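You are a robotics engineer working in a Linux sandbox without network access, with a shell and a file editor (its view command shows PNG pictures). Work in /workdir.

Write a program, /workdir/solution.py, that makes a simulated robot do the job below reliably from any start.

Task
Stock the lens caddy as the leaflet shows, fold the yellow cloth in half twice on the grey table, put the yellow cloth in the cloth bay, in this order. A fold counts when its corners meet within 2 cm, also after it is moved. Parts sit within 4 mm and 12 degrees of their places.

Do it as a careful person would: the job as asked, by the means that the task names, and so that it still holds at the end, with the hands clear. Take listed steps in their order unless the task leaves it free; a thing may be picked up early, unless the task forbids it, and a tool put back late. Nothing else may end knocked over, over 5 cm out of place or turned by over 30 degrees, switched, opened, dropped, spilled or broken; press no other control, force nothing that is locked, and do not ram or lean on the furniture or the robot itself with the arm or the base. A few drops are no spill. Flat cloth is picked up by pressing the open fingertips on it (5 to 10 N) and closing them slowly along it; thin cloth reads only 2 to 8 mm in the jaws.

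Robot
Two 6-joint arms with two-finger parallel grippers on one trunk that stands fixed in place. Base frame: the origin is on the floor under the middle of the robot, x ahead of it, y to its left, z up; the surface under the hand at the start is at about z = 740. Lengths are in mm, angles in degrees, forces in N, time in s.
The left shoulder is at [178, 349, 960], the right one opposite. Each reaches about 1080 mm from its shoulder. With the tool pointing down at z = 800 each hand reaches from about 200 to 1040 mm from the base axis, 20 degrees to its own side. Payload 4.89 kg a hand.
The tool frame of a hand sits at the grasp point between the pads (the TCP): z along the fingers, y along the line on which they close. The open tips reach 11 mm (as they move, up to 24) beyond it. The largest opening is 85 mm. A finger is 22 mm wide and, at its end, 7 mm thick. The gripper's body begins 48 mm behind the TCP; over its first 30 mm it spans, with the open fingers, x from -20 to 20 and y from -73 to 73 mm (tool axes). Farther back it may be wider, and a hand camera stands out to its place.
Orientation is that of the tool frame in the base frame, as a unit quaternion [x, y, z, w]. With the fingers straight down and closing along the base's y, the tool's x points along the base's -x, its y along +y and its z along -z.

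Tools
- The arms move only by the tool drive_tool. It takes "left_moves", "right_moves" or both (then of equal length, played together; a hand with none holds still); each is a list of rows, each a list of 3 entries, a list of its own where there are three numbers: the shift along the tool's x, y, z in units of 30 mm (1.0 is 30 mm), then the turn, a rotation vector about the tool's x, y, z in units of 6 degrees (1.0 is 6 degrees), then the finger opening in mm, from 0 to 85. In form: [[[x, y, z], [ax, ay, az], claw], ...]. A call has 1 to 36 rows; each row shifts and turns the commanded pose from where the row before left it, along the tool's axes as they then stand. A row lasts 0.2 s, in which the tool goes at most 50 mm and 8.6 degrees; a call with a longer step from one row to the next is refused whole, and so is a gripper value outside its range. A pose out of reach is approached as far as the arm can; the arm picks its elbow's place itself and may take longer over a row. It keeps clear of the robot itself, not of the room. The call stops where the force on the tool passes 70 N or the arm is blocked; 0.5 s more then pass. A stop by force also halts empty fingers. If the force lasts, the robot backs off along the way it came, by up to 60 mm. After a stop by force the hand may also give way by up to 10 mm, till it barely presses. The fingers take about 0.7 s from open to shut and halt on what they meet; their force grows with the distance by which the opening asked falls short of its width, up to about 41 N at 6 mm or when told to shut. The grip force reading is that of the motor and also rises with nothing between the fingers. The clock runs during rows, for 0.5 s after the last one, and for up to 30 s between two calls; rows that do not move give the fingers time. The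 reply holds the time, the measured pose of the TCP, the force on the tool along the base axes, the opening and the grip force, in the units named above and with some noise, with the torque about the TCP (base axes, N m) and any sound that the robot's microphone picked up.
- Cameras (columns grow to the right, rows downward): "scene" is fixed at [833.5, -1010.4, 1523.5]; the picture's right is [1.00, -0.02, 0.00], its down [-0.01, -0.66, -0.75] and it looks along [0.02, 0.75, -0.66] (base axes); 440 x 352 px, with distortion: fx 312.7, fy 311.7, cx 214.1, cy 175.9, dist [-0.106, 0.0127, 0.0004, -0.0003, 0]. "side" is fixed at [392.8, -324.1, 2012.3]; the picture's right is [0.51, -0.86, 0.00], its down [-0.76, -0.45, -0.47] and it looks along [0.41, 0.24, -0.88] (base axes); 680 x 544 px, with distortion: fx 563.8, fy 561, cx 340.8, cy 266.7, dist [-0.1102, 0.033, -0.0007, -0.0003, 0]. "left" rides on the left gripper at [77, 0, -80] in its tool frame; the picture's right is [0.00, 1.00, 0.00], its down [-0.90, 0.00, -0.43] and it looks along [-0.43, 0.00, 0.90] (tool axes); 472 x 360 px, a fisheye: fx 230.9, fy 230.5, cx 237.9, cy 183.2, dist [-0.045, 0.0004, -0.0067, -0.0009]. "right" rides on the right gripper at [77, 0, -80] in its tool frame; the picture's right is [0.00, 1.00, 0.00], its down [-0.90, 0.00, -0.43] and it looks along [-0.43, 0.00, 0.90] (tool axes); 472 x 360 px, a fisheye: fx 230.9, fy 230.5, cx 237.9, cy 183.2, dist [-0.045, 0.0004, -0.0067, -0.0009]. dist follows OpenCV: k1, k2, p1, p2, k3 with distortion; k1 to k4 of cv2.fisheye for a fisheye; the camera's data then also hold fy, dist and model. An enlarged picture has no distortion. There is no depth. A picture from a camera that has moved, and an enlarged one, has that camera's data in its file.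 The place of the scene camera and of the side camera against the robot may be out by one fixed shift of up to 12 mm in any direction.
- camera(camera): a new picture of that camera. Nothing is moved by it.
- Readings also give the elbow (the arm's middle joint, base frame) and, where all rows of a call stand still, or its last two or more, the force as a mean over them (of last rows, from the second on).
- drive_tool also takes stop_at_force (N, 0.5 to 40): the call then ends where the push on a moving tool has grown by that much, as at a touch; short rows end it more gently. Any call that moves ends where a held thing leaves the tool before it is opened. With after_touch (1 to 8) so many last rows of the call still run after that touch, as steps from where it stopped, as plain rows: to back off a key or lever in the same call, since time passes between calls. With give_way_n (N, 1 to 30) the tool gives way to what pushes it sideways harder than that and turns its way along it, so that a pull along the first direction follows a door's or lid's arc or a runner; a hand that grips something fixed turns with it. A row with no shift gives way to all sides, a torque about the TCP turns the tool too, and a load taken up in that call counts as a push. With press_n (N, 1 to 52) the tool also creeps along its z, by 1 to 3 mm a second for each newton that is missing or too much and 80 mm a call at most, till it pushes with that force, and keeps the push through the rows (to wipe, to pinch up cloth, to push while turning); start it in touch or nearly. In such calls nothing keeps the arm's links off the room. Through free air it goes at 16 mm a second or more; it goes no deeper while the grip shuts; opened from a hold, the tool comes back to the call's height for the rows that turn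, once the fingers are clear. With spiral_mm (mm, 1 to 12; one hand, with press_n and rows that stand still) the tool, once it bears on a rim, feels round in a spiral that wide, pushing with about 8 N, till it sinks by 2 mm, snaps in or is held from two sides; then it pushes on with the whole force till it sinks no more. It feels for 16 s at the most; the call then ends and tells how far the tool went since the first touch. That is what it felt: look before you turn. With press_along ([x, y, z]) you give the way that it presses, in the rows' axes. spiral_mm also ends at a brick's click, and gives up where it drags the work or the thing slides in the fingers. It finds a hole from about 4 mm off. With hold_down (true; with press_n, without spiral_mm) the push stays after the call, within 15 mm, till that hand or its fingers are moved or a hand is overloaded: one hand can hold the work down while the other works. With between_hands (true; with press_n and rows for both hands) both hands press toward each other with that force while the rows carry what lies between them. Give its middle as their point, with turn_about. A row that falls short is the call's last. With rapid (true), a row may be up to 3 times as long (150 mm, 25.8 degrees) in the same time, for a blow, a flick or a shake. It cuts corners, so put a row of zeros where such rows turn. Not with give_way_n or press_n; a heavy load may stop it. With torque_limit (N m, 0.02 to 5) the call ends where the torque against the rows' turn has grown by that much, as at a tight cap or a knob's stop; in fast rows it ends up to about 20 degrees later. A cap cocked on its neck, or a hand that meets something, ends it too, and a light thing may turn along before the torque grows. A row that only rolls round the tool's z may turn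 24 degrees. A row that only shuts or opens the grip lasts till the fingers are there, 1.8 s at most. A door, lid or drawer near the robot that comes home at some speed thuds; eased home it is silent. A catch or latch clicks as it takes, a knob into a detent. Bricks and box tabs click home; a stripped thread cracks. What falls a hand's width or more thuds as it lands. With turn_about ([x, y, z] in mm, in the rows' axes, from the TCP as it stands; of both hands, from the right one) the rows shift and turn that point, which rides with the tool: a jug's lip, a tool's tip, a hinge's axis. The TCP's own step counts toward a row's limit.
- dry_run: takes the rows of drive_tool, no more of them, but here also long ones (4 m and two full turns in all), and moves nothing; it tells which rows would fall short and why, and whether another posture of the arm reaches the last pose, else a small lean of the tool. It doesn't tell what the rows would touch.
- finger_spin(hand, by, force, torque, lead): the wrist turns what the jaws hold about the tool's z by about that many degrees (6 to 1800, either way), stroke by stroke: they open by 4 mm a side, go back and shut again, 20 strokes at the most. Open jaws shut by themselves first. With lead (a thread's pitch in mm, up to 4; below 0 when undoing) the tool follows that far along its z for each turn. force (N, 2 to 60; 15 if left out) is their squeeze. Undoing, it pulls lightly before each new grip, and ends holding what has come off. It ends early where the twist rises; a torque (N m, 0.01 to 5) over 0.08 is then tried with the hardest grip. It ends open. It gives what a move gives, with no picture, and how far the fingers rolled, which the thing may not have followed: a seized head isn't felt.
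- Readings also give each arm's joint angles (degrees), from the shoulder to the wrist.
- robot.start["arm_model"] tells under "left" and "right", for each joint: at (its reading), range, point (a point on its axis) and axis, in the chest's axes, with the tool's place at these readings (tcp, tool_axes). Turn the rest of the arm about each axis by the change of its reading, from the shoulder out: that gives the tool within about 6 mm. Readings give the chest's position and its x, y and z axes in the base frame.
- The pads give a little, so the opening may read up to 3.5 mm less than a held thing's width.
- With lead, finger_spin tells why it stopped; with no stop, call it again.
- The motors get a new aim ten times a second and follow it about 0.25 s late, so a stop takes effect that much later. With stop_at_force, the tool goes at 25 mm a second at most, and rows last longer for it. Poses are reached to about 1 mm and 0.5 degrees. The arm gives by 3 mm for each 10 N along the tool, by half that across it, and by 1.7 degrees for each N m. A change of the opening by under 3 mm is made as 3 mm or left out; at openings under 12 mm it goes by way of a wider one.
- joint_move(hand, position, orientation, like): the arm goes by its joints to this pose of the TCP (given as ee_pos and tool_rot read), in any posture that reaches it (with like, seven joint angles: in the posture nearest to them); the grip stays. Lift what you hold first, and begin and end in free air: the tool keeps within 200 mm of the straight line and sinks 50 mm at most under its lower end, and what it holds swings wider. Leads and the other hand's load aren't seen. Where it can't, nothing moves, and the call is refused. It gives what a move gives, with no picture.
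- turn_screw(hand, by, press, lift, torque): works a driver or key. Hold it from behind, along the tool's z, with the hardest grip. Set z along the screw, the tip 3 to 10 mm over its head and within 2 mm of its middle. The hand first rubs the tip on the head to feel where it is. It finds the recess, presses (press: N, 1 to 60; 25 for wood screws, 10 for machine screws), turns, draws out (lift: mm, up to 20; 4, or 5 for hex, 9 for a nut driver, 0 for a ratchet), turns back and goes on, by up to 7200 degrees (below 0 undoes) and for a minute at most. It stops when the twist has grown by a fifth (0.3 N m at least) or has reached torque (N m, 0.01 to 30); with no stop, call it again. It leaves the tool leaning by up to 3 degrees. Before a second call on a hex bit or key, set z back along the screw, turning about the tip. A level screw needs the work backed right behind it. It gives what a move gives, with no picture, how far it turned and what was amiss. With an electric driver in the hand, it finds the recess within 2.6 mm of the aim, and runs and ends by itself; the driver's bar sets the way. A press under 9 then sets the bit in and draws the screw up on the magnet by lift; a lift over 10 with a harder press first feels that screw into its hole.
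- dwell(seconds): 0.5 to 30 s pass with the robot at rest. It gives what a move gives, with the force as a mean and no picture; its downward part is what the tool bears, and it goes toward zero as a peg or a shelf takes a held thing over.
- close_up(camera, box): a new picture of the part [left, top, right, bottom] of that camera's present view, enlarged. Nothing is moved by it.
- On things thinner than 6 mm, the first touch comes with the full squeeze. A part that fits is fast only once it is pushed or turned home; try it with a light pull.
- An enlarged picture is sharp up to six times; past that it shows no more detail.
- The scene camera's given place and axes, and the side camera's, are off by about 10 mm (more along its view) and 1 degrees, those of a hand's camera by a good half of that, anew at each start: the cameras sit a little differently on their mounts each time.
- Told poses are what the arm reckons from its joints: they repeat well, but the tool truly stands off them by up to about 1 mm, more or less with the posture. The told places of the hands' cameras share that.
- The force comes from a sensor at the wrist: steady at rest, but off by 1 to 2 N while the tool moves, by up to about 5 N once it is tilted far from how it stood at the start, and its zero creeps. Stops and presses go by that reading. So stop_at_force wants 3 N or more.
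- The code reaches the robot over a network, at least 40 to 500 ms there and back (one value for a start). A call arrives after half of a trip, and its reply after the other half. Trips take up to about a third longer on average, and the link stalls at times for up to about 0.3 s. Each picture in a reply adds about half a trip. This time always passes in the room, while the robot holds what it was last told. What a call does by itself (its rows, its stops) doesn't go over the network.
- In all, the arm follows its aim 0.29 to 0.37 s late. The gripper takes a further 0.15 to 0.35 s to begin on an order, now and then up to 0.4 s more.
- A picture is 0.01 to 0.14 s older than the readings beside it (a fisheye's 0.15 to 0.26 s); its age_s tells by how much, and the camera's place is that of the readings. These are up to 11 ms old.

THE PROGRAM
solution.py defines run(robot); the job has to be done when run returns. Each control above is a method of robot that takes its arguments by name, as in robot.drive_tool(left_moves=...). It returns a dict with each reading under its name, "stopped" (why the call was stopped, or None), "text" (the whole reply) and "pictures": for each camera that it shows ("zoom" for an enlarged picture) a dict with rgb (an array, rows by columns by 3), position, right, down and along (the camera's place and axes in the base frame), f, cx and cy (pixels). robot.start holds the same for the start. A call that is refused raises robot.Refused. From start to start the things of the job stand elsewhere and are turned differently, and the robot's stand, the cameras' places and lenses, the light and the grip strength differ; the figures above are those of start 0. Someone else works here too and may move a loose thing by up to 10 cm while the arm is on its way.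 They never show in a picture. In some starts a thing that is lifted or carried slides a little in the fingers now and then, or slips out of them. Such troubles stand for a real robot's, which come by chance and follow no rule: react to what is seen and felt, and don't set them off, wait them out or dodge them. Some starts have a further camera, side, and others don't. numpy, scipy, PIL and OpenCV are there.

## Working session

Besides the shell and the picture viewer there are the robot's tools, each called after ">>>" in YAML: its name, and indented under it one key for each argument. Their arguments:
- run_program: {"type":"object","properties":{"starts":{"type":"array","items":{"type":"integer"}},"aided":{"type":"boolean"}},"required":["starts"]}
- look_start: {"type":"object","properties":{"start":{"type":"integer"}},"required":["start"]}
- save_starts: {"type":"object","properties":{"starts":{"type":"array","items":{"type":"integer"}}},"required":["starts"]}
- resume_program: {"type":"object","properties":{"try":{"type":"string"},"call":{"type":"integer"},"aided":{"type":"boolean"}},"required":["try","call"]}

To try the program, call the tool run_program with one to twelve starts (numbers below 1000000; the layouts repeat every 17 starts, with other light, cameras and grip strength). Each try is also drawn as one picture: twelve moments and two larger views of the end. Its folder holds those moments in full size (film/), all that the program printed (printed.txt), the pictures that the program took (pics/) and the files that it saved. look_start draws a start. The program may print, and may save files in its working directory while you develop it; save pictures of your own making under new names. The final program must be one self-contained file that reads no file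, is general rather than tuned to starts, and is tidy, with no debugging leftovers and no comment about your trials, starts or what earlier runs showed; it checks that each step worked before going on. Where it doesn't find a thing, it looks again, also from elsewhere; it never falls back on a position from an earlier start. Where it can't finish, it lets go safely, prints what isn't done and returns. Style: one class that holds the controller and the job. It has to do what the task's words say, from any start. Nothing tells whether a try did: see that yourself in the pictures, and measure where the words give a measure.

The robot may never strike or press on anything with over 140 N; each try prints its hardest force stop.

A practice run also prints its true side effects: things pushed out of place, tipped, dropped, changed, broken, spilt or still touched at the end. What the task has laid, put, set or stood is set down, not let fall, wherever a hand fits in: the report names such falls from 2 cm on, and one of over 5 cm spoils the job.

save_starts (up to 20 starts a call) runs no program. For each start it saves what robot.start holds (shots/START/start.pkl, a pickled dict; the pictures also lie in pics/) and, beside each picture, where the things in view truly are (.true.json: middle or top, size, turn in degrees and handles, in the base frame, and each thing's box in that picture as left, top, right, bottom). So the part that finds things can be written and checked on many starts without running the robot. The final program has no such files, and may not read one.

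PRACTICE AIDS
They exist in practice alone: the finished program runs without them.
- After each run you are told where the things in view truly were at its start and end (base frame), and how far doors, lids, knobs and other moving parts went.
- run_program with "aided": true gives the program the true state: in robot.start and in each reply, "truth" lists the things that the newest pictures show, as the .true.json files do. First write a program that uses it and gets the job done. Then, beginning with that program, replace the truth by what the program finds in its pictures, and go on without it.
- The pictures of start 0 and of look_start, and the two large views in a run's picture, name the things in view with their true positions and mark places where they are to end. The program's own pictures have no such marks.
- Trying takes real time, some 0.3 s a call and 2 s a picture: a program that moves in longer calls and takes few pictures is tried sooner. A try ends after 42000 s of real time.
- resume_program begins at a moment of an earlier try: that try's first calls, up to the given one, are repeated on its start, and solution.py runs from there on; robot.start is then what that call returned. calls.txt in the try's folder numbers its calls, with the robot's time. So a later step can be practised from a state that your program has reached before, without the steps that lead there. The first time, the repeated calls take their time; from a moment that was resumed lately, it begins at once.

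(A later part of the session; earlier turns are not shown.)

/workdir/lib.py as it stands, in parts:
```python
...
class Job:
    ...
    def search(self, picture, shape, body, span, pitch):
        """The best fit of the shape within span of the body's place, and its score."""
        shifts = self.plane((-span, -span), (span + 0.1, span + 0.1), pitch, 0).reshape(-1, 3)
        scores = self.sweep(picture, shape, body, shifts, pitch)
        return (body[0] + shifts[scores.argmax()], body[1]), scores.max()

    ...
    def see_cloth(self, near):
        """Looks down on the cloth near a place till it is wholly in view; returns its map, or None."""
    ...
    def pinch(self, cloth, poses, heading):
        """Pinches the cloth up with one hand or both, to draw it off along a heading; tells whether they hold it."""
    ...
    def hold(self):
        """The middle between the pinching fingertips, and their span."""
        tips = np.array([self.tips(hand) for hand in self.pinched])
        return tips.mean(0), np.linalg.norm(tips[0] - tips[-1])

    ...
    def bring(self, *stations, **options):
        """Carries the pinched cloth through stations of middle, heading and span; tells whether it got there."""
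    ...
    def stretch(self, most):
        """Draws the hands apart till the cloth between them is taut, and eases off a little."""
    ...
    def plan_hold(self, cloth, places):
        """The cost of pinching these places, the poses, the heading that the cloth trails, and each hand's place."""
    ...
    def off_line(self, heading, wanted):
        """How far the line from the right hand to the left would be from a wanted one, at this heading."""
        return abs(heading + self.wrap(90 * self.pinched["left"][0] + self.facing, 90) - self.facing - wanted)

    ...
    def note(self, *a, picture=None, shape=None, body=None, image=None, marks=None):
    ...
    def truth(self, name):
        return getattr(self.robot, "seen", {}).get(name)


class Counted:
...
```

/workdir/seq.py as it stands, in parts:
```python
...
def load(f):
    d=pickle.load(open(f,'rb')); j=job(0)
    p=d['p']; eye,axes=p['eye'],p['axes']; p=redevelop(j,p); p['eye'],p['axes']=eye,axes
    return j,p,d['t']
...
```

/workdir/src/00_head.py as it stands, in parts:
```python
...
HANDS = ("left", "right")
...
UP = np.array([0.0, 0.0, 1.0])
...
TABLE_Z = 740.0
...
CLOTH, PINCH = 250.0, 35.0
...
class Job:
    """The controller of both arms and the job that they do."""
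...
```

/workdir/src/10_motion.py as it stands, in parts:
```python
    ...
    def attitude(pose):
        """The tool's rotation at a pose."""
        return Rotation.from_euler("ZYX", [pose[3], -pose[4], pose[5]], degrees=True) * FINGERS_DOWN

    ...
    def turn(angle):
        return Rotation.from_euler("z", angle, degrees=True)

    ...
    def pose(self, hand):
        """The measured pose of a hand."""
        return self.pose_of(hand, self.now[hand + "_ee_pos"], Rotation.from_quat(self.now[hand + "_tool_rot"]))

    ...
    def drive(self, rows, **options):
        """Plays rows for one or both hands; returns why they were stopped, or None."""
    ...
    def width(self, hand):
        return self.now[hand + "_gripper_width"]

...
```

```bash
cd /workdir && cat src/70_fold.py src/dev.py ex.py cx.py b.sh build.sh
```

```text
    # ------------------------------------------------- spreading and folding it

    @staticmethod
    def footprint(*corners):
        """Points all over a shape that is symmetric about the x axis, from the corners of one half."""
        return np.array([[x, share * y, 0] for first, second in zip(corners, corners[1:])
                         for x, y in np.linspace(first, second, 6) for share in np.linspace(-1, 1, 7)])

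    def holds_on(self, cloth, trusted):
        """Places by which the cloth could be taken up, one or two each, with how true a corner each is; the best first."""
        corners = self.vertices(cloth)
        for corner in corners:
            place = corner["place"]
            diagonal = max(np.linalg.norm(other["place"] - place) for other in corners) > 1.27 * CLOTH
            known = [0.85 * trust for where, trust in trusted if np.linalg.norm(where[:2] - place) < 50 and corner["angle"] < 115]
            corner["trust"] = max(corner["clean"], 0.8 * diagonal * (corner["angle"] < 105), *known)
        holds = [(0.3 + 0.5 * corner["trust"] - abs(corner["angle"] - 80) / 400, [(corner["place"], corner["trust"])])
                 for corner in corners]
        pairs = [[(one["place"], one["trust"]), (other["place"], other["trust"])] for one, other in combinations(corners, 2)]
        pairs += [[(corner["place"], corner["trust"]), (end, 0.0)] for corner in corners for end in corner["ends"]]
        for (first, trust), (second, more) in pairs:
            span = np.linalg.norm(first - second)
            straight = np.abs(self.mapped(cloth, "depth", np.linspace(first, second, 20))).max() < 16
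            if 135 < span < 1.14 * CLOTH:
                holds.append((0.4 * (trust + more) + (0.42 if straight else 0.2) * min(1.0, span / (CLOTH - 15)),
                              [(first, trust), (second, more)]))
        self.note("corners", *[(c["place"].round().tolist(), int(c["angle"]), round(float(c["clean"]), 1), round(float(c["trust"]), 1)) for c in corners])
        return sorted(holds, key=lambda hold: -hold[0])

    def plan_hold(self, cloth, places):
        """The cost of pinching these places, the poses, the heading that the cloth trails, and each hand's place."""
        middle = np.mean(places, 0)
        way = self.unit(middle - cloth["middle"][:2])
        if len(places) == 1:
            choices = [{"right": places[0]}, {"left": places[0]}]
        else:
            line = self.unit(places[0] - places[1])
            way = way - (way @ line) * line
            choices = [dict(zip(HANDS, order)) for order in (places, places[::-1])
                       if (order[0] - order[1]) @ [0, 1] > -0.3 * np.linalg.norm(order[0] - order[1])]
        plans = []
        for choice in choices:
            options = {hand: self.corner_options(hand, cloth, place, place - middle if len(places) > 1 else way)
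                       for hand, place in choice.items()}
            cost, poses = self.easiest(options, (0, HOVER))
            if len(choice) > 1:
                cost += abs(self.wrap(self.heading(choice["left"] - choice["right"]) - 100)) / 4
            plans.append((cost + 30 * ("right" not in choice), poses, self.heading(way), choice))
        return min(plans, key=lambda plan: plan[0])

    def off_line(self, heading, wanted):
        """How far the line from the right hand to the left would be from a wanted one, at this heading."""
        return abs(heading + self.wrap(90 * self.pinched["left"][0] + self.facing, 90) - self.facing - wanted)

    def shake_out(self, cloth, trusted):
        """Takes the cloth up by its best corners and lays it out anew. Returns where it then has corners."""
        best, poses = -np.inf, None
        for value, hold in self.holds_on(cloth, trusted):
            if value > best + 0.02:
                cost, *plan = self.plan_hold(cloth, [place for place, _ in hold])
                self.note("hold", value, cost, *[x for h in hold for x in (h[0].round(), float(h[1]))])
                if value - cost / 400 > best:
                    best, (poses, heading, places) = value - cost / 400, plan
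                    trusts = {hand: trust for hand in places for place, trust in hold if place is places[hand]}
        if poses is None:
            raise self.Unfinished("the cloth lies out of reach")
        laid = False
        if self.pinch(cloth, poses, heading):
            middle, span = self.hold()
            over = np.r_[(middle[:2] + cloth["middle"][:2]) / 2, TABLE_Z + 1.2 * CLOTH]
            if len(poses) == 1:
                laid = (self.bring((over, heading, 0), step=30.0)
                        and self.lay(self.footprint((25, 20), (-225, 85), (-330, 25)),
                                     lambda heading: abs(self.wrap(heading + 90)) / 3))
            else:
                square = min(heading + np.arange(-180, 181, 5), key=lambda heading: self.off_line(heading, 90))
                laid = (self.bring((over - 100 * UP, heading, span), (over, square, span), step=30.0, rest=3)
                        and self.stretch(1.3 * CLOTH)
                        and self.lay(self.footprint((25, 130), (-235, 130), (-290, 20)),
                                     lambda heading: self.off_line(heading, 90) / 3))
        trusted = [(self.tips(hand) + self.turn(self.facing).apply([12, 12 * side, 0]), trusts[hand])
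                   for hand, (side, _) in self.pinched.items() if laid]
        near = self.hold()[0] - self.turn(self.facing).apply([130 * laid, 0, 0]) if self.pinched else cloth["middle"]
        if self.pinched:
            self.unpinch()
        return near, trusted

    def rectangle(self, cloth):
        """The middle, the half sides as vectors and the filled share of the least rectangle round the cloth."""
        corners = cv2.boxPoints(cv2.minAreaRect(cloth["outline"].astype(np.float32))).astype(float)
        sides = sorted([(corners[1] - corners[0]) / 2, (corners[2] - corners[1]) / 2], key=np.linalg.norm)
        return corners.mean(0), sides, cloth["area"] * CLOTH ** 2 / (4 * np.prod(np.linalg.norm(sides, axis=1)))

    def plan_fold(self, ends):
        """The cost and poses of pinching the cloth up along the line between these two places on its edges."""
        plans = []
        for left, right in (ends, ends[::-1]):
            line = self.unit(left - right)
            options = {}
            for hand, place in (("left", left - INSET * line), ("right", right + INSET * line)):
                yaws = self.wrap(self.heading(-SIDE[hand] * line) + np.array([0, 180]), self.bearing(hand, place))
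                options[hand] = [option for yaw, cost in zip(yaws, (0, 8)) for option in self.pinch_options(place, yaw, cost)]
            cost, poses = self.easiest(options, (0, HOVER)) if line[1] > -0.3 else (np.inf, None)
            plans.append((cost + abs(self.wrap(self.heading(line) - 90)) / 6, poses))
        return min(plans, key=lambda plan: plan[0])

    def fold(self, cloth, lines, length, wanted):
        """Lifts the cloth by one of these lines so that its halves hang together, and lays it down so."""
        cost, poses = min((self.plan_fold(ends) for ends in lines), key=lambda plan: plan[0])
        self.note("fold plan", cost, poses)
        if poses is None:
            return cloth["middle"]
        heading = self.heading(poses["left"] - poses["right"]) - 90
        laid = False
        if self.pinch(cloth, poses, heading):
            middle, span = self.hold()
            shape = self.footprint((20, span / 2 + INSET), (-length, span / 2 + INSET))
            laid = (self.bring((middle + (length + 10) * UP, heading, span), step=18.0, rest=3)
                    and (self.dev_hang() or True)
                    and self.lay(shape, lambda heading: min(self.off_line(heading, line) for line in wanted) / 3))
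        near = self.hold()[0] - self.turn(self.facing).apply([length / 2 * laid, 0, 0]) if self.pinched else cloth["middle"]
        if self.pinched:
            self.dev_laid()
            self.unpinch()
        return near

    # DEV ONLY
    logf = None
    count = 0
    def note(self, *a, picture=None, shape=None, body=None, image=None, marks=None):
        import time
        if Job.logf is None:
            Job.logf = open("log.txt", "w"); Job.t0 = time.time()
        def f(x):
            if isinstance(x, (float, np.floating)): return "%.2f" % x
            if isinstance(x, np.ndarray): return str(np.round(x.astype(float), 1).tolist()).replace(" ", "")
            return str(x)
        tag = ""
        if picture is not None or image is not None:
            Job.count += 1; tag = "n%03d" % Job.count
            im = image if image is not None else picture["rgb"].copy()
            im = np.ascontiguousarray(im)
            if shape is not None and body is not None:
                pts, _, _ = shape(picture, body)
                for u in self.project(picture, body[0] + body[1].apply(pts)):
                    if np.abs(u).max() < 5000: cv2.circle(im, (int(u[0] * 16), int(u[1] * 16)), 10, (255, 0, 255), -1, cv2.LINE_AA, 4)
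            if marks is not None:
                for u in self.project(picture, np.asarray(marks, float).reshape(-1, 3)):
                    if np.abs(u).max() < 5000: cv2.circle(im, (int(u[0]), int(u[1])), 3, (255, 0, 0), 1)
            cv2.imwrite(tag + "_" + str(a[0]).replace(" ", "_")[:20] + ".jpg", im[..., ::-1], [1, 92])
        print("%5.0f %6.1f c%d" % (time.time() - Job.t0, self.now["time_s"], getattr(self.robot, "calls", 0)), tag, *map(f, a), file=Job.logf, flush=True)
    def keep(self, name, data):
        import pickle
        def slim(x):
            if isinstance(x, dict): return {k: slim(v) for k, v in x.items() if k not in ("tone", "hsv", "open") and not isinstance(k, tuple)}
            if isinstance(x, (list, tuple)): return [slim(v) for v in x]
            return x
        Job.count += 1
        pickle.dump(slim(data), open("k%03d_%s.pkl" % (Job.count, name), "wb"))
    def truth(self, name):
        return getattr(self.robot, "seen", {}).get(name)


class Counted:
    def __init__(s, r):
        s.r, s.calls, s.start, s.Refused, s.seen = r, 0, r.start, r.Refused, {}
        s.take(r.start)
    def take(s, out):
        for t in out.get("truth") or []: s.seen[t["name"]] = t
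    def __getattr__(s, k):
        def call(**kw):
            s.calls += 1; out = getattr(s.r, k)(**kw); s.take(out); return out
        return call



def _cl(s, tag=''):
    c = s.truth('yellow cloth')
    if not c: return None
    q = np.array(c['own_corners'])
    s.note('CL', tag, q.astype(int).tolist(), c['top_z'], c['lies_open'], 'sides', np.linalg.norm(q - np.roll(q, 1, 0), axis=1).round(), 'diag', np.linalg.norm(q[:2] - q[2:], axis=1).round())
    return q
def _shot(s, tag, centre, size=420, cams=('scene', 'side')):
    for cam in cams:
        c = s.robot.start['pictures'].get(cam)
        if c is None: continue
        c = s.mounted(c, np.zeros(6)); u = s.project(c, np.array(centre, float)); k = size / 2 * c['f'] / np.linalg.norm(centre - c['eye'])
        H, W = c['rgb'].shape[:2]
        try: r = s.robot.close_up(camera=cam, box=[int(max(0, u[0] - k)), int(max(0, u[1] - k)), int(min(W, u[0] + k)), int(min(H, u[1] + k))])
        except s.robot.Refused: continue
        s.note(tag + '_' + cam, image=r['pictures']['zoom']['rgb'])
def _hang(s): s.cl('hang'); s.note('widths', s.width('left'), s.width('right')); s.shot('hang', s.hold()[0] - 50 * UP, 380)
Job.cl, Job.shot, Job.dev_hang, Job.dev_laid = _cl, _shot, _hang, lambda s: s.cl('laid')
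def _setup(s):
    tb = s.truth('grey table'); tc = np.array(tb.get('top', tb.get('centre')))[:2]
    s.table = np.array([tc - [242, 585], tc + [242, 585]]); cd = s.truth('lens caddy')
    s.caddy = np.r_[cd['centre'][:2], TABLE_Z], s.turn(cd['yaw'])
    s.parts = {n: (np.r_[s.truth(n)['centre'][:2], TABLE_Z], Rotation.identity()) for n in PARTS if s.truth(n)}
    def taken(g):
        t = (g[..., 0] > tc[0] + 47) & (g[..., 1] < tc[1] - 160) & (g[..., 0] < tc[0] + 242) & (g[..., 1] > tc[1] - 585)
        return t
    s.map_room(taken, lambda p: np.minimum(265, (p[:, 0] - tc[0] - 40) * 1.5))
    g = s.plane(s.table[0] - 200, s.table[1] + 200, 4.0, TABLE_Z)
    for n, (f, _) in s.parts.items(): s.free = np.minimum(s.free, np.linalg.norm(g - f, axis=-1) - PARTS[n]['hole'][2] - 10)
Job.dev_setup = _setup
def main(s):
    s.dev_setup(); s.park('left'); s.note('cal', s.calibrate('right'))
    s.park('right'); s.note('cal', s.calibrate('left'))
    near, trusted = np.array(s.truth('yellow cloth')['centre']), []
    for i in range(8):
        cloth = s.see_cloth(near)
        if cloth is None: raise s.Unfinished('no cloth')
        middle, sides, full = s.rectangle(cloth); size = 2 * np.linalg.norm(sides, axis=1)
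        s.cl('STATE %d' % i); s.note('RECT', size, full, cloth['area'])
        if cloth['area'] > .86 and size[0] > 232 and size[1] < 268: break
        near, trusted = s.shake_out(cloth, trusted)
    else: return
    s.note('FLAT')
    near = s.fold(cloth, [np.array([middle + d, middle - d]) for d in sides], 125, (45, 135))
    cloth = s.see_cloth(near); middle, sides, full = s.rectangle(cloth); s.cl('FOLD1'); s.note('RECT', 2 * np.linalg.norm(sides, axis=1), full, cloth['area'])
    near = s.fold(cloth, [np.array([middle + sides[0], middle - sides[0]])], 125, (90,))
    cloth = s.see_cloth(near); middle, sides, full = s.rectangle(cloth); s.cl('FOLD2'); s.note('RECT', 2 * np.linalg.norm(sides, axis=1), full, cloth['area'])
    s.park('right')

def run(robot):
    s = Job(Counted(robot))
    try: main(s)
    except Job.Unfinished as e: s.note('UNFINISHED', e)
    except Exception as e:
        import traceback; s.note('CRASH', traceback.format_exc())
#!/bin/bash
cd /workdir; cat cx.py ${1:-ex.py} > /tmp/m.py; ./build.sh /tmp/m.py
#!/bin/bash
# dev build: ./build.sh main.py
cd /workdir; cat src/[0-9]*.py src/dev.py > lib.py; cat lib.py $1 > solution.py; python3 -m py_compile solution.py && date
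```

```bash
cd /workdir && cat seq.py && python3 seq.py 014 5 2 8 && cat src/15_room.py src/20_camera.py
```

```text
from devlib import *
import re,os
def load(f):
    d=pickle.load(open(f,'rb')); j=job(0)
    p=d['p']; eye,axes=p['eye'],p['axes']; p=redevelop(j,p); p['eye'],p['axes']=eye,axes
    return j,p,d['t']
def tiles(d,T=250,size=400,sel=None):
    log=open(d+'/log.txt').read(); out=[]
    fs=sorted(glob.glob(d+'/k*_cloth.pkl'))
    parts=re.split(r'CL (?:STATE|FOLD|CARRY)',log)[1:]
    for i,f in enumerate(fs):
        if sel and not sel(i,len(fs)): continue
        j,p,t=load(f); mid=np.r_[t['centre'][:2],742.]
        g=j.plane(mid-size/2,mid+size/2,size/T,742.); im=np.clip(j.sample(p['tone'],j.project(p,g))*175,0,255).astype(np.uint8).copy()
        P=lambda q:tuple(int(round(v)) for v in ((np.array(q[:2])-g[0,0,:2])*T/size)[::-1])
        for k,q in enumerate(t['own_corners']): cv2.circle(im,P(q),2,(255,0,0),-1); cv2.putText(im,'abcd'[k],P(np.array(q)+[-3,3,0]),0,.4,(200,0,0),1,cv2.LINE_AA)
        if i<len(parts):
            m=re.search(r'pinched (.*)',parts[i])
            if m:
                for h,pose,w in re.findall(r'(left|right) (\[\S*\]) \S* (\S+)',m.group(1)):
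                    pose=np.array(eval(pose)); R=j.attitude(pose)
                    for sg in (1,-1): cv2.line(im,P(pose[:3]+R.apply([11,sg*20,23])),P(pose[:3]+R.apply([-11,sg*20,23])),(0,0,255) if h=='left' else (0,130,0),2)
                    cv2.putText(im,w[:3],P(pose[:3]+[6,-14,0]),0,.38,(0,0,0),1,cv2.LINE_AA)
            m=re.search(r'stretched (\d+)',parts[i])
            if m: cv2.putText(im,'s'+m.group(1),(3,T-5),0,.45,(0,0,160),1,cv2.LINE_AA)
        cv2.putText(im,'%s.%d'%(d.split('start')[-1],i),(3,13),0,.45,(0,0,200),1,cv2.LINE_AA); out.append(im)
    return out
if __name__=='__main__':
    run,cols=sys.argv[1],int(sys.argv[2]); ims=[]
    for s in sys.argv[3:]:
        t=tiles(f'runs/{run}_start{s}')[:cols]; ims+=t+[t[0]*0]*(cols-len(t))
    grid(ims,cols)
    # ------------------------------------------------------ room round the hand

    @staticmethod
    def tip_length(opening):
        """How far the fingertips reach beyond the tool point at this opening."""
        return np.interp(opening, [0, 20, 35, 50, 65, 85], [24.3, 23.8, 22.7, 20.7, 17.5, 11.0])

    def hand_boxes(self, opening):
        """Fingers (eight boxes), palm, body and camera as low and high corners in the tool frame."""
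        tip, pad = self.tip_length(opening), opening / 2
        finger = [((-11, pad, tip - 18), (11, pad + 8, tip)),
                  ((-13, pad, tip - 36), (13, pad + 15, tip - 18)),
                  ((-18, pad, tip - 50), (18, pad + 24, tip - 36)),
                  ((-20, max(pad - 10, 0), -78), (20, max(pad + 31, 62), tip - 50))]
        mirrored = [((a[0], -b[1], a[2]), (b[0], -a[1], b[2])) for a, b in finger]
        body = [((-20, -40, -78), (20, 40, -48)), ((-42, -50, -200), (42, 50, -78)),
                ((42, -25, -112), (102, 25, -62))]
        return np.array(finger + mirrored + body, float)

    def corners(self, pose, opening):
        """The corners of the hand's boxes in the base frame."""
        boxes = self.hand_boxes(opening)
        picks = np.indices((2, 2, 2)).reshape(3, -1).T
        return pose[:3] + self.attitude(pose).apply(boxes[:, picks, [0, 1, 2]].reshape(-1, 3))

    def fits(self, hand, pose, margin=0.0, opening=None):
        """Whether the arm can take the pose and stay this far off the wall behind the table."""
        if self.spare_reach(hand, pose) < min(margin, 0):
            return False
        if self.table is None:
            return True
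        wrist = pose[:3] - WRIST_BACK * self.attitude(pose).apply(UP)
        points = np.vstack([self.corners(pose, opening or self.opening[hand]), wrist + [70, 0, 60]])
        frame = np.where(points[:, 2] > WINDOW_Z, WINDOW_FRAME, 0.0)
        return (points[:, 0] + frame).max() < self.table[1][0] - margin

    def gap(self, pose, opening, points):
        """The least distance from the hand to any of these points."""
        local = self.attitude(pose).inv().apply(points - pose[:3])
        local = local[np.linalg.norm(local, axis=1) < 230][:, None]
        boxes = self.hand_boxes(opening)
        outside = np.maximum(np.maximum(boxes[:, 0] - local, local - boxes[:, 1]), 0)
        return np.linalg.norm(outside, axis=-1).min(initial=100.0)

    # ----------------------------------------------------------------- cameras

    @staticmethod
    def project(picture, points):
        """The pixels at which a picture shows these points."""
        seen = (np.asarray(points, float) - picture["eye"]) @ picture["axes"]
        if picture.get("model") == "fisheye":
            aside = np.maximum(np.hypot(seen[..., 0], seen[..., 1]), 1e-9)
            angle = np.minimum(np.arctan2(aside, seen[..., 2]), 1.4)
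            scale = angle * np.polyval(np.r_[picture["dist"][::-1], 1.0], angle ** 2) / aside
        else:
            scale = 1 / np.maximum(seen[..., 2], 1e-3)
        focal = np.array([picture["f"], picture.get("fy", picture["f"])])
        return seen[..., :2] * scale[..., None] * focal + [picture["cx"], picture["cy"]]

    @staticmethod
    def sample(image, pixels, outside=0.0):
        """The image's values at these pixels."""
        flat = np.clip(pixels.reshape(-1, 2), -9, 9999).astype(np.float32)
        grid = np.resize(flat, (len(flat) // 1000 + 1, 1000, 2))
        values = cv2.remap(np.asarray(image, np.float32), grid, None, cv2.INTER_LINEAR,
                           borderValue=(outside,) * 4)
        return values.reshape(-1, *image.shape[2:])[:len(flat)].reshape(*pixels.shape[:-1], *image.shape[2:])

    @staticmethod
    def mounted(picture, mount):
        """The picture with its camera put right by the mount's shift and turn."""
        u, _, v = np.linalg.svd(np.array([picture["right"], picture["down"], picture["along"]]).T)
        axes = u @ v
        return dict(picture, eye=picture["position"] + axes @ mount[:3],
                    axes=axes @ Rotation.from_rotvec(mount[3:], degrees=True).as_matrix())

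    def camera_at(self, hand, pose):
        """The hand's camera, without a picture, as it stands at a pose."""
        rotation = self.attitude(pose)
        told = {key: rotation.apply(self.lens[hand][key]) for key in ("position", "right", "down", "along")}
        told["position"] += pose[:3]
        return self.mounted({**self.lens[hand], **told}, self.mount[hand])

    def look(self, hand, points=None):
        """A new picture from a hand's camera, enlarged to the points if any are given."""
        pose = self.pose(hand)
        box = None
        if points is not None:
            pixels = self.project(self.camera_at(hand, pose), points).reshape(-1, 2)
            low = np.maximum(pixels.min(0) - 3, 0)
            high = np.minimum(pixels.max(0) + 3, self.lens[hand]["rgb"].shape[1::-1])
            if 20 < (high - low).min() and (high - low).max() < 300:
                box = [int(edge) for edge in np.r_[low, high]]
        if box:
            picture = self.robot.close_up(camera=hand, box=box)["pictures"]["zoom"]
        else:
            picture = self.robot.camera(camera=hand)["pictures"][hand]
        return self.develop(hand, picture, pose, self.width(hand))

    def develop(self, hand, picture, pose, opening):
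        """Adds to a picture its true camera, what the fingers hide, and colours set by the table's grey."""
        self.skews[hand].append(picture["position"] - pose[:3] - self.attitude(pose).apply(CAMERA_PLACE))
        position = picture["position"] - np.median(self.skews[hand], 0)
        picture = self.mounted(dict(picture, hand=hand, position=position, opening=opening), self.mount[hand])
        rgb = picture["rgb"].astype(np.float32)
        hidden = np.zeros(rgb.shape[:2], np.uint8)
        if picture.get("model") == "fisheye":
            rows, columns = np.indices(hidden.shape)
            hidden[np.hypot(columns - picture["cx"], rows - picture["cy"]) > 0.99 * picture["f"]] = 1
        margin = 1.5 if self.mount[hand].any() else 6.0
        boxes = self.hand_boxes(opening)[:9]
        boxes[3, 0, 1], boxes[7, 1, 1] = max(boxes[3, 0, 1], 10), min(boxes[7, 1, 1], -10)
        boxes[8, 1, 2] = -55
        for low, high in boxes:
            corners = np.stack(np.meshgrid(*np.linspace(low - margin, high + margin, 4).T), -1).reshape(-1, 3)
            pixels = self.project(picture, pose[:3] + self.attitude(pose).apply(corners))
            cv2.fillConvexPoly(hidden, cv2.convexHull(np.clip(pixels, -3000, 3000).astype(np.int32)), 1)
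        picture["open"] = 1.0 - hidden
        shown = rgb[hidden == 0]
        grey = shown[(np.ptp(shown, axis=1) < 0.2 * shown.max(1)) & (shown @ [1, -1.84, 1] > 0) & (shown.max(1) < 250)]
        if len(grey) > 500:
            grey = grey[grey.sum(1) > 0.6 * np.percentile(grey.sum(1), 90)]
            self.grey[hand] = np.maximum(np.median(grey, 0), 30)
        picture["tone"] = cv2.GaussianBlur(rgb, (0, 0), 0.7) / self.grey[hand].astype(np.float32)
        picture["hsv"] = cv2.cvtColor(picture["tone"], cv2.COLOR_RGB2HSV)
        return picture

    def coloured(self, picture, colour):
        """Which pixels show this colour; a speck is a small patch of greys that stands out."""
        hue, saturation, value = np.moveaxis(picture["hsv"], -1, 0)
        if colour in COLOURS:
            first, last, pale, dark = COLOURS[colour]
            return ((hue - first) % 360 < last - first) & (saturation > pale) & (value > dark)
        if colour == "black":
            return value < 0.47
        if colour == "dusky":
            return (value < 0.34) | self.coloured(picture, "violet")
        if colour == "brown":
            return (value < 0.85) & (saturation < 0.55)
        if colour in ("white", "steel"):
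            return (saturation < 0.25) & (value > (0.55 if colour == "white" else 0.25))
        if colour == "speck":
            spread = ndimage.maximum_filter(value, 11) - ndimage.minimum_filter(value, 11)
            return (spread > 0.16) & (ndimage.maximum_filter(saturation, 7) < 0.25)
        return value > -1

    @staticmethod
    def plane(low, high, pitch, z):
        """A level grid of points, indexed by x and then by y."""
        x, y = np.meshgrid(np.arange(low[0], high[0], pitch), np.arange(low[1], high[1], pitch), indexing="ij")
        return np.stack([x, y, np.full(x.shape, float(z))], -1)

    def share(self, pictures, images, grid):
        """The mean of an image per picture over the pictures that show each grid point, and their count."""
        total, count = np.zeros(grid.shape[:-1]), np.zeros(grid.shape[:-1])
        for picture, image in zip(pictures, images):
            pixels = self.project(picture, grid)
            shown = self.sample(picture["open"], pixels) > 0.99
            total += shown * self.sample(image, pixels)
            count += shown
        return total / np.maximum(count, 1), count

    def viewpoint(self, hand, point, distance, yaw, lean=0.0):
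        """The pose at which the camera sees the point from that far, clear of the fingers, or None.

        With no lean the fingers point straight down. The hand leans out as far as reach and wall demand.
        """
        point = np.asarray(point, float)
        yaw = self.wrap(yaw, self.bearing(hand, point))
        out = self.turn(-yaw).apply(self.unit((point - self.shoulder[hand]) * [1, 1, 0]))
        for more in range(0, 55, 5):
            pose = np.array([0, 0, 0, yaw, lean + more * out[0], more * out[1]], float)
            pose[:3] = point - self.attitude(pose).apply(distance * SIGHT + CAMERA_PLACE)
            if self.fits(hand, pose, 10) and self.corners(pose, 85.0)[:, 2].min() > TABLE_Z + 115:
                return pose
        return None

    # ---------------------------------------------------- fitting known shapes

    def drawn(self, picture, body, points, tangents):
        """Pixels and pixel normals of a body's edge points, and the pixels per mm at each."""
        places = body[0] + body[1].apply(points)
        pixels = self.project(picture, places)
        along = self.unit(self.project(picture, places + 0.5 * body[1].apply(tangents)) - pixels)
        normals = np.stack([along[:, 1], -along[:, 0]], -1)
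        across = self.unit(np.cross(body[1].apply(tangents), places - picture["eye"]))
        scale = np.abs(np.sum((self.project(picture, places + across) - pixels) * normals, -1))
        return pixels, normals, np.maximum(scale, 0.1)

    def edge_strength(self, picture, pixels, normals, blur):
        """How clearly, from 0 to 1, the picture has an edge across each normal."""
        key = ("tensor", round(blur, 1))
        if key not in picture:
            smooth = cv2.GaussianBlur(np.log(picture["tone"] + 0.12), (0, 0), max(0.6, 0.6 * blur))
            dy, dx = np.gradient(smooth, axis=(0, 1))
            tensor = np.stack([(dx * dx).sum(-1), (dx * dy).sum(-1), (dy * dy).sum(-1)], -1)
            picture[key] = cv2.GaussianBlur(tensor, (0, 0), max(0.5, 0.5 * blur)) * (1.5 + blur) ** 2
        xx, xy, yy = np.moveaxis(self.sample(picture[key], pixels), -1, 0)
        across = xx * normals[..., 0] ** 2 + 2 * xy * normals[..., 0] * normals[..., 1] + yy * normals[..., 1] ** 2
        step = np.sqrt(np.maximum(across, 0)) - np.sqrt(np.maximum(xx + yy - across, 0))
        return np.maximum(step, 0) / (np.abs(step) + 0.12)

    def sweep(self, picture, shape, body, shifts, pitch):
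        """How well the shape fits the picture at each of these shifts from the body's place."""
        points, tangents, patches = shape(picture, body)
        _, normals, scale = self.drawn(picture, body, points, tangents)
        pixels = self.project(picture, body[0] + shifts[:, None] + body[1].apply(points))
        shown = self.sample(picture["open"], pixels) > 0.99
        strength = self.edge_strength(picture, pixels, normals, 0.5 * pitch * np.median(scale))
        score = np.where(shown, strength, 0.15).mean(1)
        right = []
        for colour, places in patches.items():
            pixels = self.project(picture, body[0] + shifts[:, None] + body[1].apply(places))
            shown = self.sample(picture["open"], pixels) > 0.99
            right.append(np.where(shown, self.sample(self.coloured(picture, colour), pixels), 0.5).mean(1))
        return score * np.mean(right, 0) ** 2 if right else score

    def search(self, picture, shape, body, span, pitch):
        """The best fit of the shape within span of the body's place, and its score."""
        shifts = self.plane((-span, -span), (span + 0.1, span + 0.1), pitch, 0).reshape(-1, 3)
        scores = self.sweep(picture, shape, body, shifts, pitch)
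        return (body[0] + shifts[scores.argmax()], body[1]), scores.max()

    def match(self, picture, shape, body, reach):
        """Pairs the shape's edge points with the nearest clear edges within reach mm of them."""
        points, tangents, _ = shape(picture, body)
        pixels, normals, scale = self.drawn(picture, body, points, tangents)
        offsets = np.linspace(-1, 1, 41) * (reach * scale[:, None] + 1.5)
        line = pixels[:, None] + offsets[..., None] * normals[:, None]
        aside = normals[:, None, ::-1] * [1, -1]
        strip = sum(self.sample(picture["tone"], line + k * aside) for k in (-1.5, 0, 1.5)) / 3
        slope = np.linalg.norm(ndimage.gaussian_filter1d(strip, 1.5, axis=1, order=1), axis=-1)
        slope /= (strip.mean((1, 2))[:, None] + 0.12) * np.diff(offsets)[:, :1]
        peak = (slope > np.roll(slope, 1, 1)) & (slope >= np.roll(slope, -1, 1))
        peak[:, [0, -1]] = False
        best = (slope * peak * np.exp(-np.linspace(-1.3, 1.3, 41) ** 2)).argmax(1)
        index = np.arange(len(points))
        shown = self.sample(picture["open"], line).min(1) > 0.99
        found = shown & peak[index, best] & (slope[index, best] > 0.03)
        return dict(picture=picture, points=points[found], pixels=line[index, best][found],
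                    normals=normals[found] / scale[found, None], shown=shown.sum())

    def solve(self, matches, body, slack, axes=Rotation.identity()):
        """Moves the body, by about slack along and about the axes, onto its matched edges.

        With twelve slacks the camera's mount is fitted too. Returns the body and how
        much of its visible outline lies on edges.
        """
        slack = np.asarray(slack, float)
        free = slack > 0
        hand = matches[0]["picture"]["hand"]

        def unpack(values):
            change = np.zeros(len(slack))
            change[free] = values * slack[free]
            swing = Rotation.from_rotvec(axes.apply(change[3:6]), degrees=True)
            return (body[0] + axes.apply(change[:3]), swing * body[1]), change[6:]

        def misses(values):
            moved, mount = unpack(values)
            out = []
            for pair in matches:
                picture = self.mounted(pair["picture"], mount) if len(mount) else pair["picture"]
                pixels = self.project(picture, moved[0] + moved[1].apply(pair["points"]).reshape(-1, 3))
                out.append(np.sum((pixels - pair["pixels"]) * pair["normals"], -1))
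            return np.concatenate(out + [0.3 * values])

        if sum(len(pair["points"]) for pair in matches) < 12:
            return body, 0.0
        rough = least_squares(misses, np.zeros(free.sum()), loss="soft_l1", f_scale=0.3)
        fine = least_squares(misses, rough.x, loss="cauchy", f_scale=0.3)
        moved, mount = unpack(fine.x)
        if len(mount):
            self.mount[hand] = mount
        pixel = np.concatenate([np.linalg.norm(pair["normals"], axis=-1) for pair in matches])
        close = np.sum(np.abs(fine.fun[:-free.sum()]) < np.maximum(0.7, pixel))
        return moved, close / sum(pair["shown"] for pair in matches)

    def align(self, picture, shape, body, slack, reaches=(2.5, 1.2), axes=Rotation.identity()):
        """Fits the shape to the picture's edges from close by."""
        quality = 0.0
        for reach in reaches:
            body, quality = self.solve([self.match(picture, shape, body, reach)], body, slack, axes)
        return body, quality
```

View /tmp/a.png

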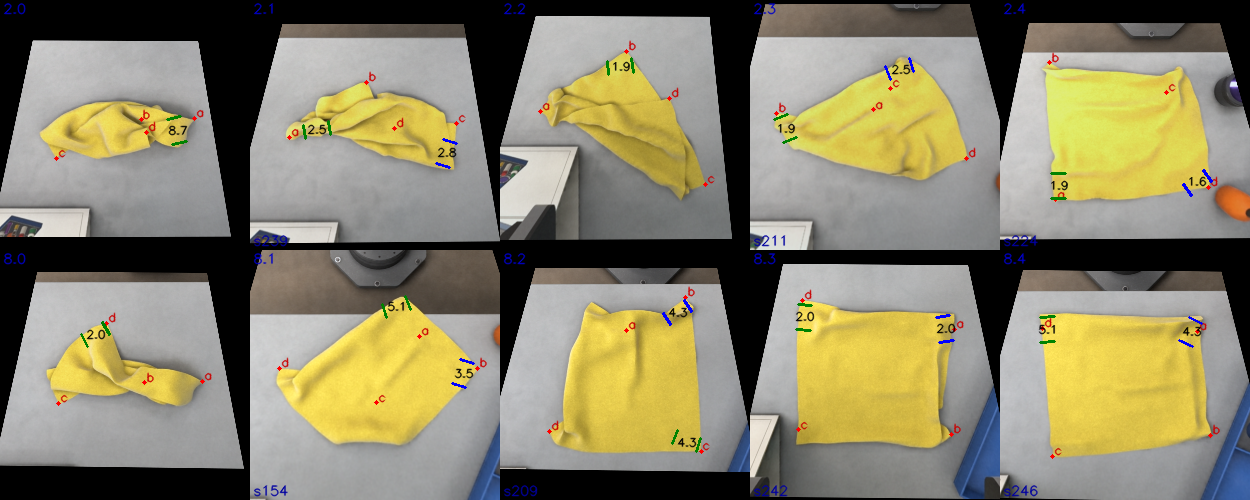

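```bash
cd /workdir && ls runs/014_start2 | head -50; grep -n "STATE\|FLAT\|FOLD" runs/014_start2/log.txt runs/014_start8/log.txt runs/014_start1/log.txt | cut -c1-220; sed -n 150,158p runs/014_start2/calls.txt | cut -c1-200; cat devlib.py; ls shots/2 shots/2/pics; python3 -c "
import json;d=json.load(open('/workdir/shots/2/pics/000_scene.true.json'));print(type(d)); print([x for x in (d if isinstance(d,list) else d['things']) if 'cloth' in x['name']])"
```

```text
calls.txt
film
film.png
k001_cloth.pkl
k003_cloth.pkl
k004_cloth.pkl
k005_cloth.pkl
k006_cloth.pkl
k007_cloth.pkl
k009_cloth.pkl
k011_cloth.pkl
log.txt
n002_unshifted.jpg
n008_unshifted.jpg
n010_unshifted.jpg
pics
printed.txt
solution.py
runs/014_start2/log.txt:5:   95   77.0 c38  CL STATE 0 [[654, -147, 743], [656, -233, 741], [717, -368, 743], [676, -225, 764]] 789.00 0.25 sides [84.0,86.0,148.0,150.0] diag [230.0,32.0]
runs/014_start2/log.txt:13:  472  121.5 c54  CL STATE 1 [[662, -394, 751], [574, -270, 741], [640, -127, 743], [647, -226, 744]] 774.00 0.32 sides [169.0,152.0,158.0,99.0] diag [268.0,85.0]
runs/014_start2/log.txt:23:  832  171.2 c75  CL STATE 2 [[741, -376, 744], [646, -238, 741], [859, -112, 741], [721, -170, 741]] 767.00 0.43 sides [207.0,168.0,247.0,150.0] diag [289.0,101.0]
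runs/014_start2/log.txt:30: 1030  204.9 c91  CL STATE 3 [[619, -218, 745], [625, -373, 741], [585, -191, 741], [697, -69, 745]] 769.00 0.54 sides [168.0,155.0,186.0,166.0] diag [44.0,312.0]
runs/014_start2/log.txt:40: 1353  254.1 c112  CL STATE 4 [[739, -278, 750], [520, -288, 741], [567, -101, 741], [719, -33, 744]] 762.00 0.75 sides [246.0,219.0,193.0,167.0] diag [247.0,323.0]
runs/014_start2/log.txt:50: 1575  303.2 c133  CL STATE 5 [[753, -348, 741], [589, -279, 741], [712, -108, 741], [861, -144, 744]] 770.00 0.69 sides [231.0,178.0,211.0,153.0] diag [243.0,304.0]
runs/014_start2/log.txt:61: 1813  361.7 c154  CL STATE 6 [[549, -297, 741], [518, -116, 741], [710, -104, 741], [783, -278, 745]] 763.00 0.78 sides [235.0,184.0,192.0,189.0] diag [251.0,311.0]
runs/014_start2/log.txt:73: 2167  415.4 c175  CL STATE 7 [[521, -300, 753], [517, -108, 742], [704, -87, 741], [754, -295, 745]] 765.00 0.76 sides [233.0,192.0,188.0,214.0] diag [281.0,302.0]
runs/014_start8/log.txt:5:   96   77.8 c38  CL STATE 0 [[613, -10, 742], [615, -103, 741], [648, -240, 741], [520, -163, 741]] 791.00 0.25 sides [179.0,93.0,141.0,149.0] diag [233.0,112.0]
runs/014_start8/log.txt:12:  323  113.5 c54  CL STATE 1 [[489, 30, 741], [540, 122, 741], [595, -39, 741], [540, -194, 741]] 764.00 0.69 sides [230.0,105.0,170.0,164.0] diag [126.0,316.0]
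runs/014_start8/log.txt:23:  638  167.0 c75  CL STATE 2 [[528, -56, 741], [475, 38, 741], [721, 63, 741], [689, -180, 741]] 762.00 0.72 sides [203.0,108.0,247.0,245.0] diag [227.0,305.0]
runs/014_start8/log.txt:33:  973  225.0 c96  CL STATE 3 [[611, 65, 741], [780, 60, 741], [772, -185, 741], [565, -179, 741]] 760.00 0.77 sides [248.0,169.0,245.0,207.0] diag [297.0,321.0]
runs/014_start8/log.txt:44: 1233  273.1 c117  CL STATE 4 [[518, 86, 741], [685, 107, 742], [718, -145, 741], [514, -161, 741]] 762.00 0.83 sides [247.0,168.0,254.0,205.0] diag [306.0,318.0]
runs/014_start8/log.txt:56: 1595  329.5 c138  CL STATE 5 [[547, 81, 741], [660, 106, 741], [687, -145, 741], [504, -158, 757]] 764.00 0.73 sides [243.0,116.0,252.0,184.0] diag [266.0,307.0]
runs/014_start8/log.txt:66: 1770  378.1 c158  CL STATE 6 [[585, -118, 741], [616, -87, 746], [628, -144, 754], [661, -169, 751]] 784.00 0.19 sides [92.0,44.0,59.0,42.0] diag [52.0,94.0]
runs/014_start8/log.txt:74: 2037  422.3 c174  CL STATE 7 [[554, 44, 741], [531, -144, 741], [519, -110, 741], [486, 4, 740]] 784.00 0.39 sides [79.0,189.0,36.0,119.0] diag [158.0,155.0]
runs/014_start1/log.txt:5:   95   79.1 c38  CL STATE 0 [[617, -139, 742], [644, -228, 741], [660, -372, 741], [596, -252, 778]] 779.00 0.21 sides [120.0,93.0,145.0,141.0] diag [237.0,65.0]
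runs/014_start1/log.txt:12:  457  124.4 c54  CL STATE 1 [[570, -256, 753], [596, -204, 742], [658, -98, 741], [476, -186, 742]] 776.00 0.37 sides [118.0,59.0,123.0,202.0] diag [181.0,121.0]
runs/014_start1/log.txt:25:  914  188.4 c75  CL STATE 2 [[760, -191, 758], [615, -194, 752], [761, 1, 741], [651, -173, 741]] 773.00 0.42 sides [112.0,145.0,244.0,206.0] diag [193.0,43.0]
runs/014_start1/log.txt:38: 1322  251.7 c96  CL STATE 3 [[710, -277, 741], [475, -244, 741], [490, 0, 749], [729, -31, 741]] 753.00 0.89 sides [247.0,237.0,245.0,241.0] diag [354.0,331.0]
runs/014_start1/log.txt:40: 1322  251.7 c96  FLAT
runs/014_start1/log.txt:53: 1550  300.9 c117  CL FOLD1 [[673, -212, 741], [666, -220, 741], [481, -50, 746], [516, -16, 742]] 763.00 0.50 sides [251.0,11.0,251.0,49.0] diag [251.0,253.0]
runs/014_start1/log.txt:68: 1814  356.6 c138  CL FOLD2 [[471, 103, 741], [510, -98, 741], [496, -112, 748], [453, 45, 741]] 777.00 0.38 sides [61.0,205.0,21.0,163.0] diag [217.0,154.0]
150 352.4 s drive_tool
151 356.4 s drive_tool
152 361.7 s drive_tool
153 361.7 s camera
154 361.9 s close_up
155 366.5 s drive_tool
156 370.8 s drive_tool
157 372.6 s drive_tool
158 372.6 s camera
import pickle,glob,sys
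from lib import *
np.set_printoptions(precision=2,suppress=True,linewidth=200)
def job(s=0):
    class R: Refused=Exception
    r=R(); r.start=pickle.load(open(f'/workdir/shots/{s%17}/start.pkl','rb')); j=Job(r); j.note=lambda *a,**k:None; j.keep=lambda *a,**k:None; return j
def redevelop(j,pic,opening=85,mount=None):
    h=pic['hand']
    if mount is not None: j.mount[h]=np.array(mount)
    A=np.array([pic['right'],pic['down'],pic['along']]).T
    A0=np.array([[0,1,0],[-.9031,0,-.4294],[-.4294,0,.9031]]).T
    R=Rotation.from_matrix(A@A0.T); p=pic['position']-R.apply(CAMERA_PLACE)
    y,pi,ro=(R*FINGERS_DOWN.inv()).as_euler('ZYX',degrees=True); j.skews[h]=[]
    return j.develop(h,{k:v for k,v in pic.items() if k not in ('eye','axes')},np.r_[p,y,-pi,ro],pic.get('opening',opening))
def draw(j,pic,shape,body,k=1):
    im=cv2.resize(pic['rgb'],None,fx=k,fy=k,interpolation=cv2.INTER_CUBIC); pts,_,_=shape(pic,body)
    for u in (j.project(pic,body[0]+body[1].apply(pts))+.5)*k-.5: cv2.circle(im,(int(u[0]*16),int(u[1]*16)),14,(255,0,255),-1,cv2.LINE_AA,4)
    return im
def grid(ims,cols,out='/tmp/a.png'):
    ims=list(ims); H=max(i.shape[0] for i in ims); W=max(i.shape[1] for i in ims)
    ims=[cv2.copyMakeBorder(np.ascontiguousarray(i),0,H-i.shape[0],0,W-i.shape[1],0) for i in ims]
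    while len(ims)%cols: ims.append(ims[0]*0)
    cv2.imwrite(out,np.vstack([np.hstack(ims[i:i+cols]) for i in range(0,len(ims),cols)])[...,::-1])
shots/2:
pics
start.pkl

shots/2/pics:
000_left.json
000_left.png
000_left.true.json
000_right.json
000_right.png
000_right.true.json
000_scene.json
000_scene.png
000_scene.true.json
000_side.json
000_side.png
000_side.true.json
<class 'dict'>
[{'name': 'yellow cloth', 'centre': [665.0, -258.0, 756.0], 'corners': [[654.0, -147.0, 743.0], [675.0, -392.0, 747.0], [717.0, -368.0, 743.0], [685.0, -162.0, 744.0]], 'top_z': 789.0, 'own_corners': [[654.0, -147.0, 743.0], [656.0, -233.0, 741.0], [717.0, -368.0, 743.0], [676.0, -225.0, 764.0]], 'lies_open': 0.25, 'box': [182, 184, 234, 224]}, {'name': 'cloth bay', 'top': [883.0, 150.0, 744.0], 'size': [174.0, 170.0], 'yaw': -91.0}]
```

```bash
cd /workdir && cat > cx.py <<'EOF'

def run(robot):
    import os, re, pickle, json, glob
    r = Counted(robot)
    m = re.search(r'start(\d+)', os.getcwd()); S = int(m.group(1)) if m else -1
    resumed = 'arm_model' not in robot.start or robot.start.get('time_s', 0) > 1
    if resumed:
        now = robot.start
        if S < 0:
            S = FORCE_START
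        r.start = pickle.load(open('/workdir/shots/%d/start.pkl' % (S % 17), 'rb'))
        seen = {}
        for f in glob.glob('/workdir/shots/%d/pics/*.true.json' % (S % 17)):
            for t in json.load(open(f))['things']: seen[t['name']] = t
        r.seen = {**seen, **r.seen}
    s = Job(r); s.S = S; s.resumed = resumed
    if resumed:
        s.now = now if 'left_ee_pos' in now else r.dwell(seconds=0.5)
        s.opening = {h: (0.0 if s.width(h) < 12 else float(min(85, round(s.width(h))))) for h in HANDS}
    s.note('cwd', os.getcwd(), resumed, list(robot.start)[:8])
    try: main(s)
    except Job.Unfinished as e: s.note('UNFINISHED', e)
    except Exception as e:
        import traceback; s.note('CRASH', traceback.format_exc())
FORCE_START = 2
EOF
cat > e1.py <<'EOF'
def tcloth(s):
    c = s.truth('yellow cloth'); return np.array(c['own_corners'], float)
def shake(s, way, amp, n, rows=1):
    out = {}
    for h in s.pinched:
        d = s.attitude(s.pose(h)).inv().apply(np.array(way, float) * amp) / 30
        row = lambda k: [(k * d / rows).tolist(), [0, 0, 0], 0.0]
        out[h] = [row(.5)] * rows + ([row(-1)] * rows + [row(1)] * rows) * n + [row(-.5)] * rows + [row(0)] * 6
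    s.drive(out, rapid=True)
def main(s):
    s.dev_setup()
    if s.S == 1:
        s.cl('flat'); return
    cloth = s.see_cloth(np.array(s.truth('yellow cloth')['centre'])); q = s.cl('STATE')
    places = [q[0, :2], q[3, :2]]
    cost, poses, heading, pl = s.plan_hold(cloth, places)
    s.unshifted = lambda *a: True
    s.note(cost, poses, heading)
    s.pinch(cloth, poses, heading)
    middle, span = s.hold()
    over = np.r_[(middle[:2] + cloth["middle"][:2]) / 2, TABLE_Z + 1.35 * CLOTH]
    square = min(heading + np.arange(-180, 181, 5), key=lambda heading: s.off_line(heading, 90))
    s.bring((over - 100 * UP, heading, span), (over, square, span), step=30.0, rest=3); s.cl('up')
    s.stretch(1.3 * CLOTH); s.cl('stretched'); s.shot('hang', s.hold()[0] - 120 * UP, 420)
    fw = s.turn(s.facing).apply([1, 0, 0])
    for name, way, amp, n, rows in (('perp60', fw, 60, 3, 1), ('vert80', UP, 80, 3, 1), ('perp140', fw, 140, 2, 1), ('perp200', fw, 200, 2, 2)):
        shake(s, way, amp, n, rows); s.cl(name); s.note(s.width('left'), s.width('right'), s.hold()[0]); s.shot(name, s.hold()[0] - 120 * UP, 420)
EOF
./b.sh e1.py
```

```text
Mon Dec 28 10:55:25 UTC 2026
```

>>> resume_program:
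  try: "014_start2"
  call: 154
  aided: true

```text
start 2: the program ran to its end; ended at 375 s after 6 calls; force stops 0; side effects: none; picture: runs/015_start2/film.png
truly, at the start (base frame, mm): lens caddy middle [814.0, 152.0, 754.0], turned -91.0 degrees; spare lens middle [566.0, 1.0, 761.0], turned -147.0 degrees; air blower middle [735.0, -4.0, 789.0], turned 119.0 degrees; wipes tin middle [647.0, 381.0, 768.0], turned -11.0 degrees; lens fluid bottle middle [581.0, 194.0, 780.0], turned -120.0 degrees; swab tube middle [595.0, 300.0, 778.0], turned -64.0 degrees; lens brush middle [785.0, 368.0, 778.0], turned -169.0 degrees; inspection torch middle [861.0, 303.0, 777.0], turned -105.0 degrees; yellow cloth middle [665.0, -258.0, 756.0], its own corners [[654.0, -147.0, 743.0], [656.0, -233.0, 741.0], [717.0, -368.0, 743.0], [676.0, -225.0, 764.0]], 25% lying open; grey table top [749.0, -155.0, 740.0], turned -90.0 degrees; cloth bay top [883.0, 150.0, 744.0], turned -91.0 degrees; leaflet middle [893.0, -525.0, 873.0], turned -90.0 degrees
truly, at the end (base frame, mm): lens caddy middle [814.0, 152.0, 754.0], turned -91.0 degrees; spare lens middle [566.0, 1.0, 761.0], turned -147.0 degrees; air blower middle [735.0, -4.0, 789.0], turned 119.0 degrees; wipes tin middle [647.0, 381.0, 768.0], turned -11.0 degrees; lens fluid bottle middle [581.0, 194.0, 780.0], turned -120.0 degrees; swab tube middle [595.0, 300.0, 778.0], turned -64.0 degrees; lens brush middle [785.0, 368.0, 778.0], turned -169.0 degrees; inspection torch middle [861.0, 303.0, 777.0], turned -105.0 degrees; yellow cloth middle [645.0, -176.0, 744.0], its own corners [[549.0, -297.0, 741.0], [518.0, -116.0, 741.0], [710.0, -104.0, 741.0], [783.0, -278.0, 745.0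]], 78% lying open; grey table top [749.0, -155.0, 740.0], turned -90.0 degrees; cloth bay top [883.0, 150.0, 744.0], turned -91.0 degrees; leaflet middle [893.0, -525.0, 873.0], turned -90.0 degrees
solution.py:1484: RuntimeWarning: Mean of empty slice.
  return tips.mean(0), np.linalg.norm(tips[0] - tips[-1])
  ret = ret.dtype.type(ret / rcount)
```

```bash
cd /workdir; ls runs | tail -5
```

```text
014_start2
014_start4
014_start7
014_start8
015_start2
```

```bash
cd /workdir && cat runs/015_start2/log.txt | cut -c1-260; ls runs/015_start2
```

```text
    0  361.9 c0  cwd /workdir/runs/015_start2 True ['stopped', 'text', 'time_s', 'left_ee_pos', 'left_tool_rot', 'left_force', 'left_moment', 'left_gripper_width']
    5  363.7 c3  CL STATE [[549, -297, 741], [518, -116, 741], [710, -104, 741], [783, -278, 745]] 763.00 0.78 sides [235.0,184.0,192.0,189.0] diag [251.0,311.0]
    6  363.7 c3  53.21 {'left': array([ 549.57746999, -268.86481077,  764.52117967,   13.17600314,
          8.        ,    0.        ]), 'right': array([ 763.        , -262.        ,  764.2       , -119.35870036,
          0.        ,    0.        ])} -85.36
   26  375.1 c6  SHORT 214.94 [440.8,-149.9,951.7,10.8,6.6,0.1] [549.6,-268.9,809.5,13.2,8.0,0.0] [799.0,-259.7,839.9,-119.4,-0.2,-0.1] [763.0,-262.0,809.2,-119.4,0.0,0.0] time_s: 375.1
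left_ee_pos: [440.8, -149.9, 951.7]
left_tool_rot: [-0.094, 0.994, 0.006, 0.057]
left_force: [-0.5, 0.2, 0.1]
left_moment: [-0.03, -0.08, 0.01]
left_gripper_width: 34.7
left_grip_force: 
   26  375.1 c6  CRASH Traceback (most recent call last):
  File "solution.py", line 1790, in run
    try: main(s)
         ~~~~^^^
  File "solution.py", line 1814, in main
    middle, span = s.hold()
                   ~~~~~~^^
  File "solution.py", line 1484, in hold
    return tips.mean(0), np.linalg.norm(tips[0] - tips[-1])
                                        ~~~~^^^
IndexError: index 0 is out of bounds for axis 0 with size 0

calls.txt
film
film.png
k001_cloth.pkl
log.txt
pics
printed.txt
solution.py
```

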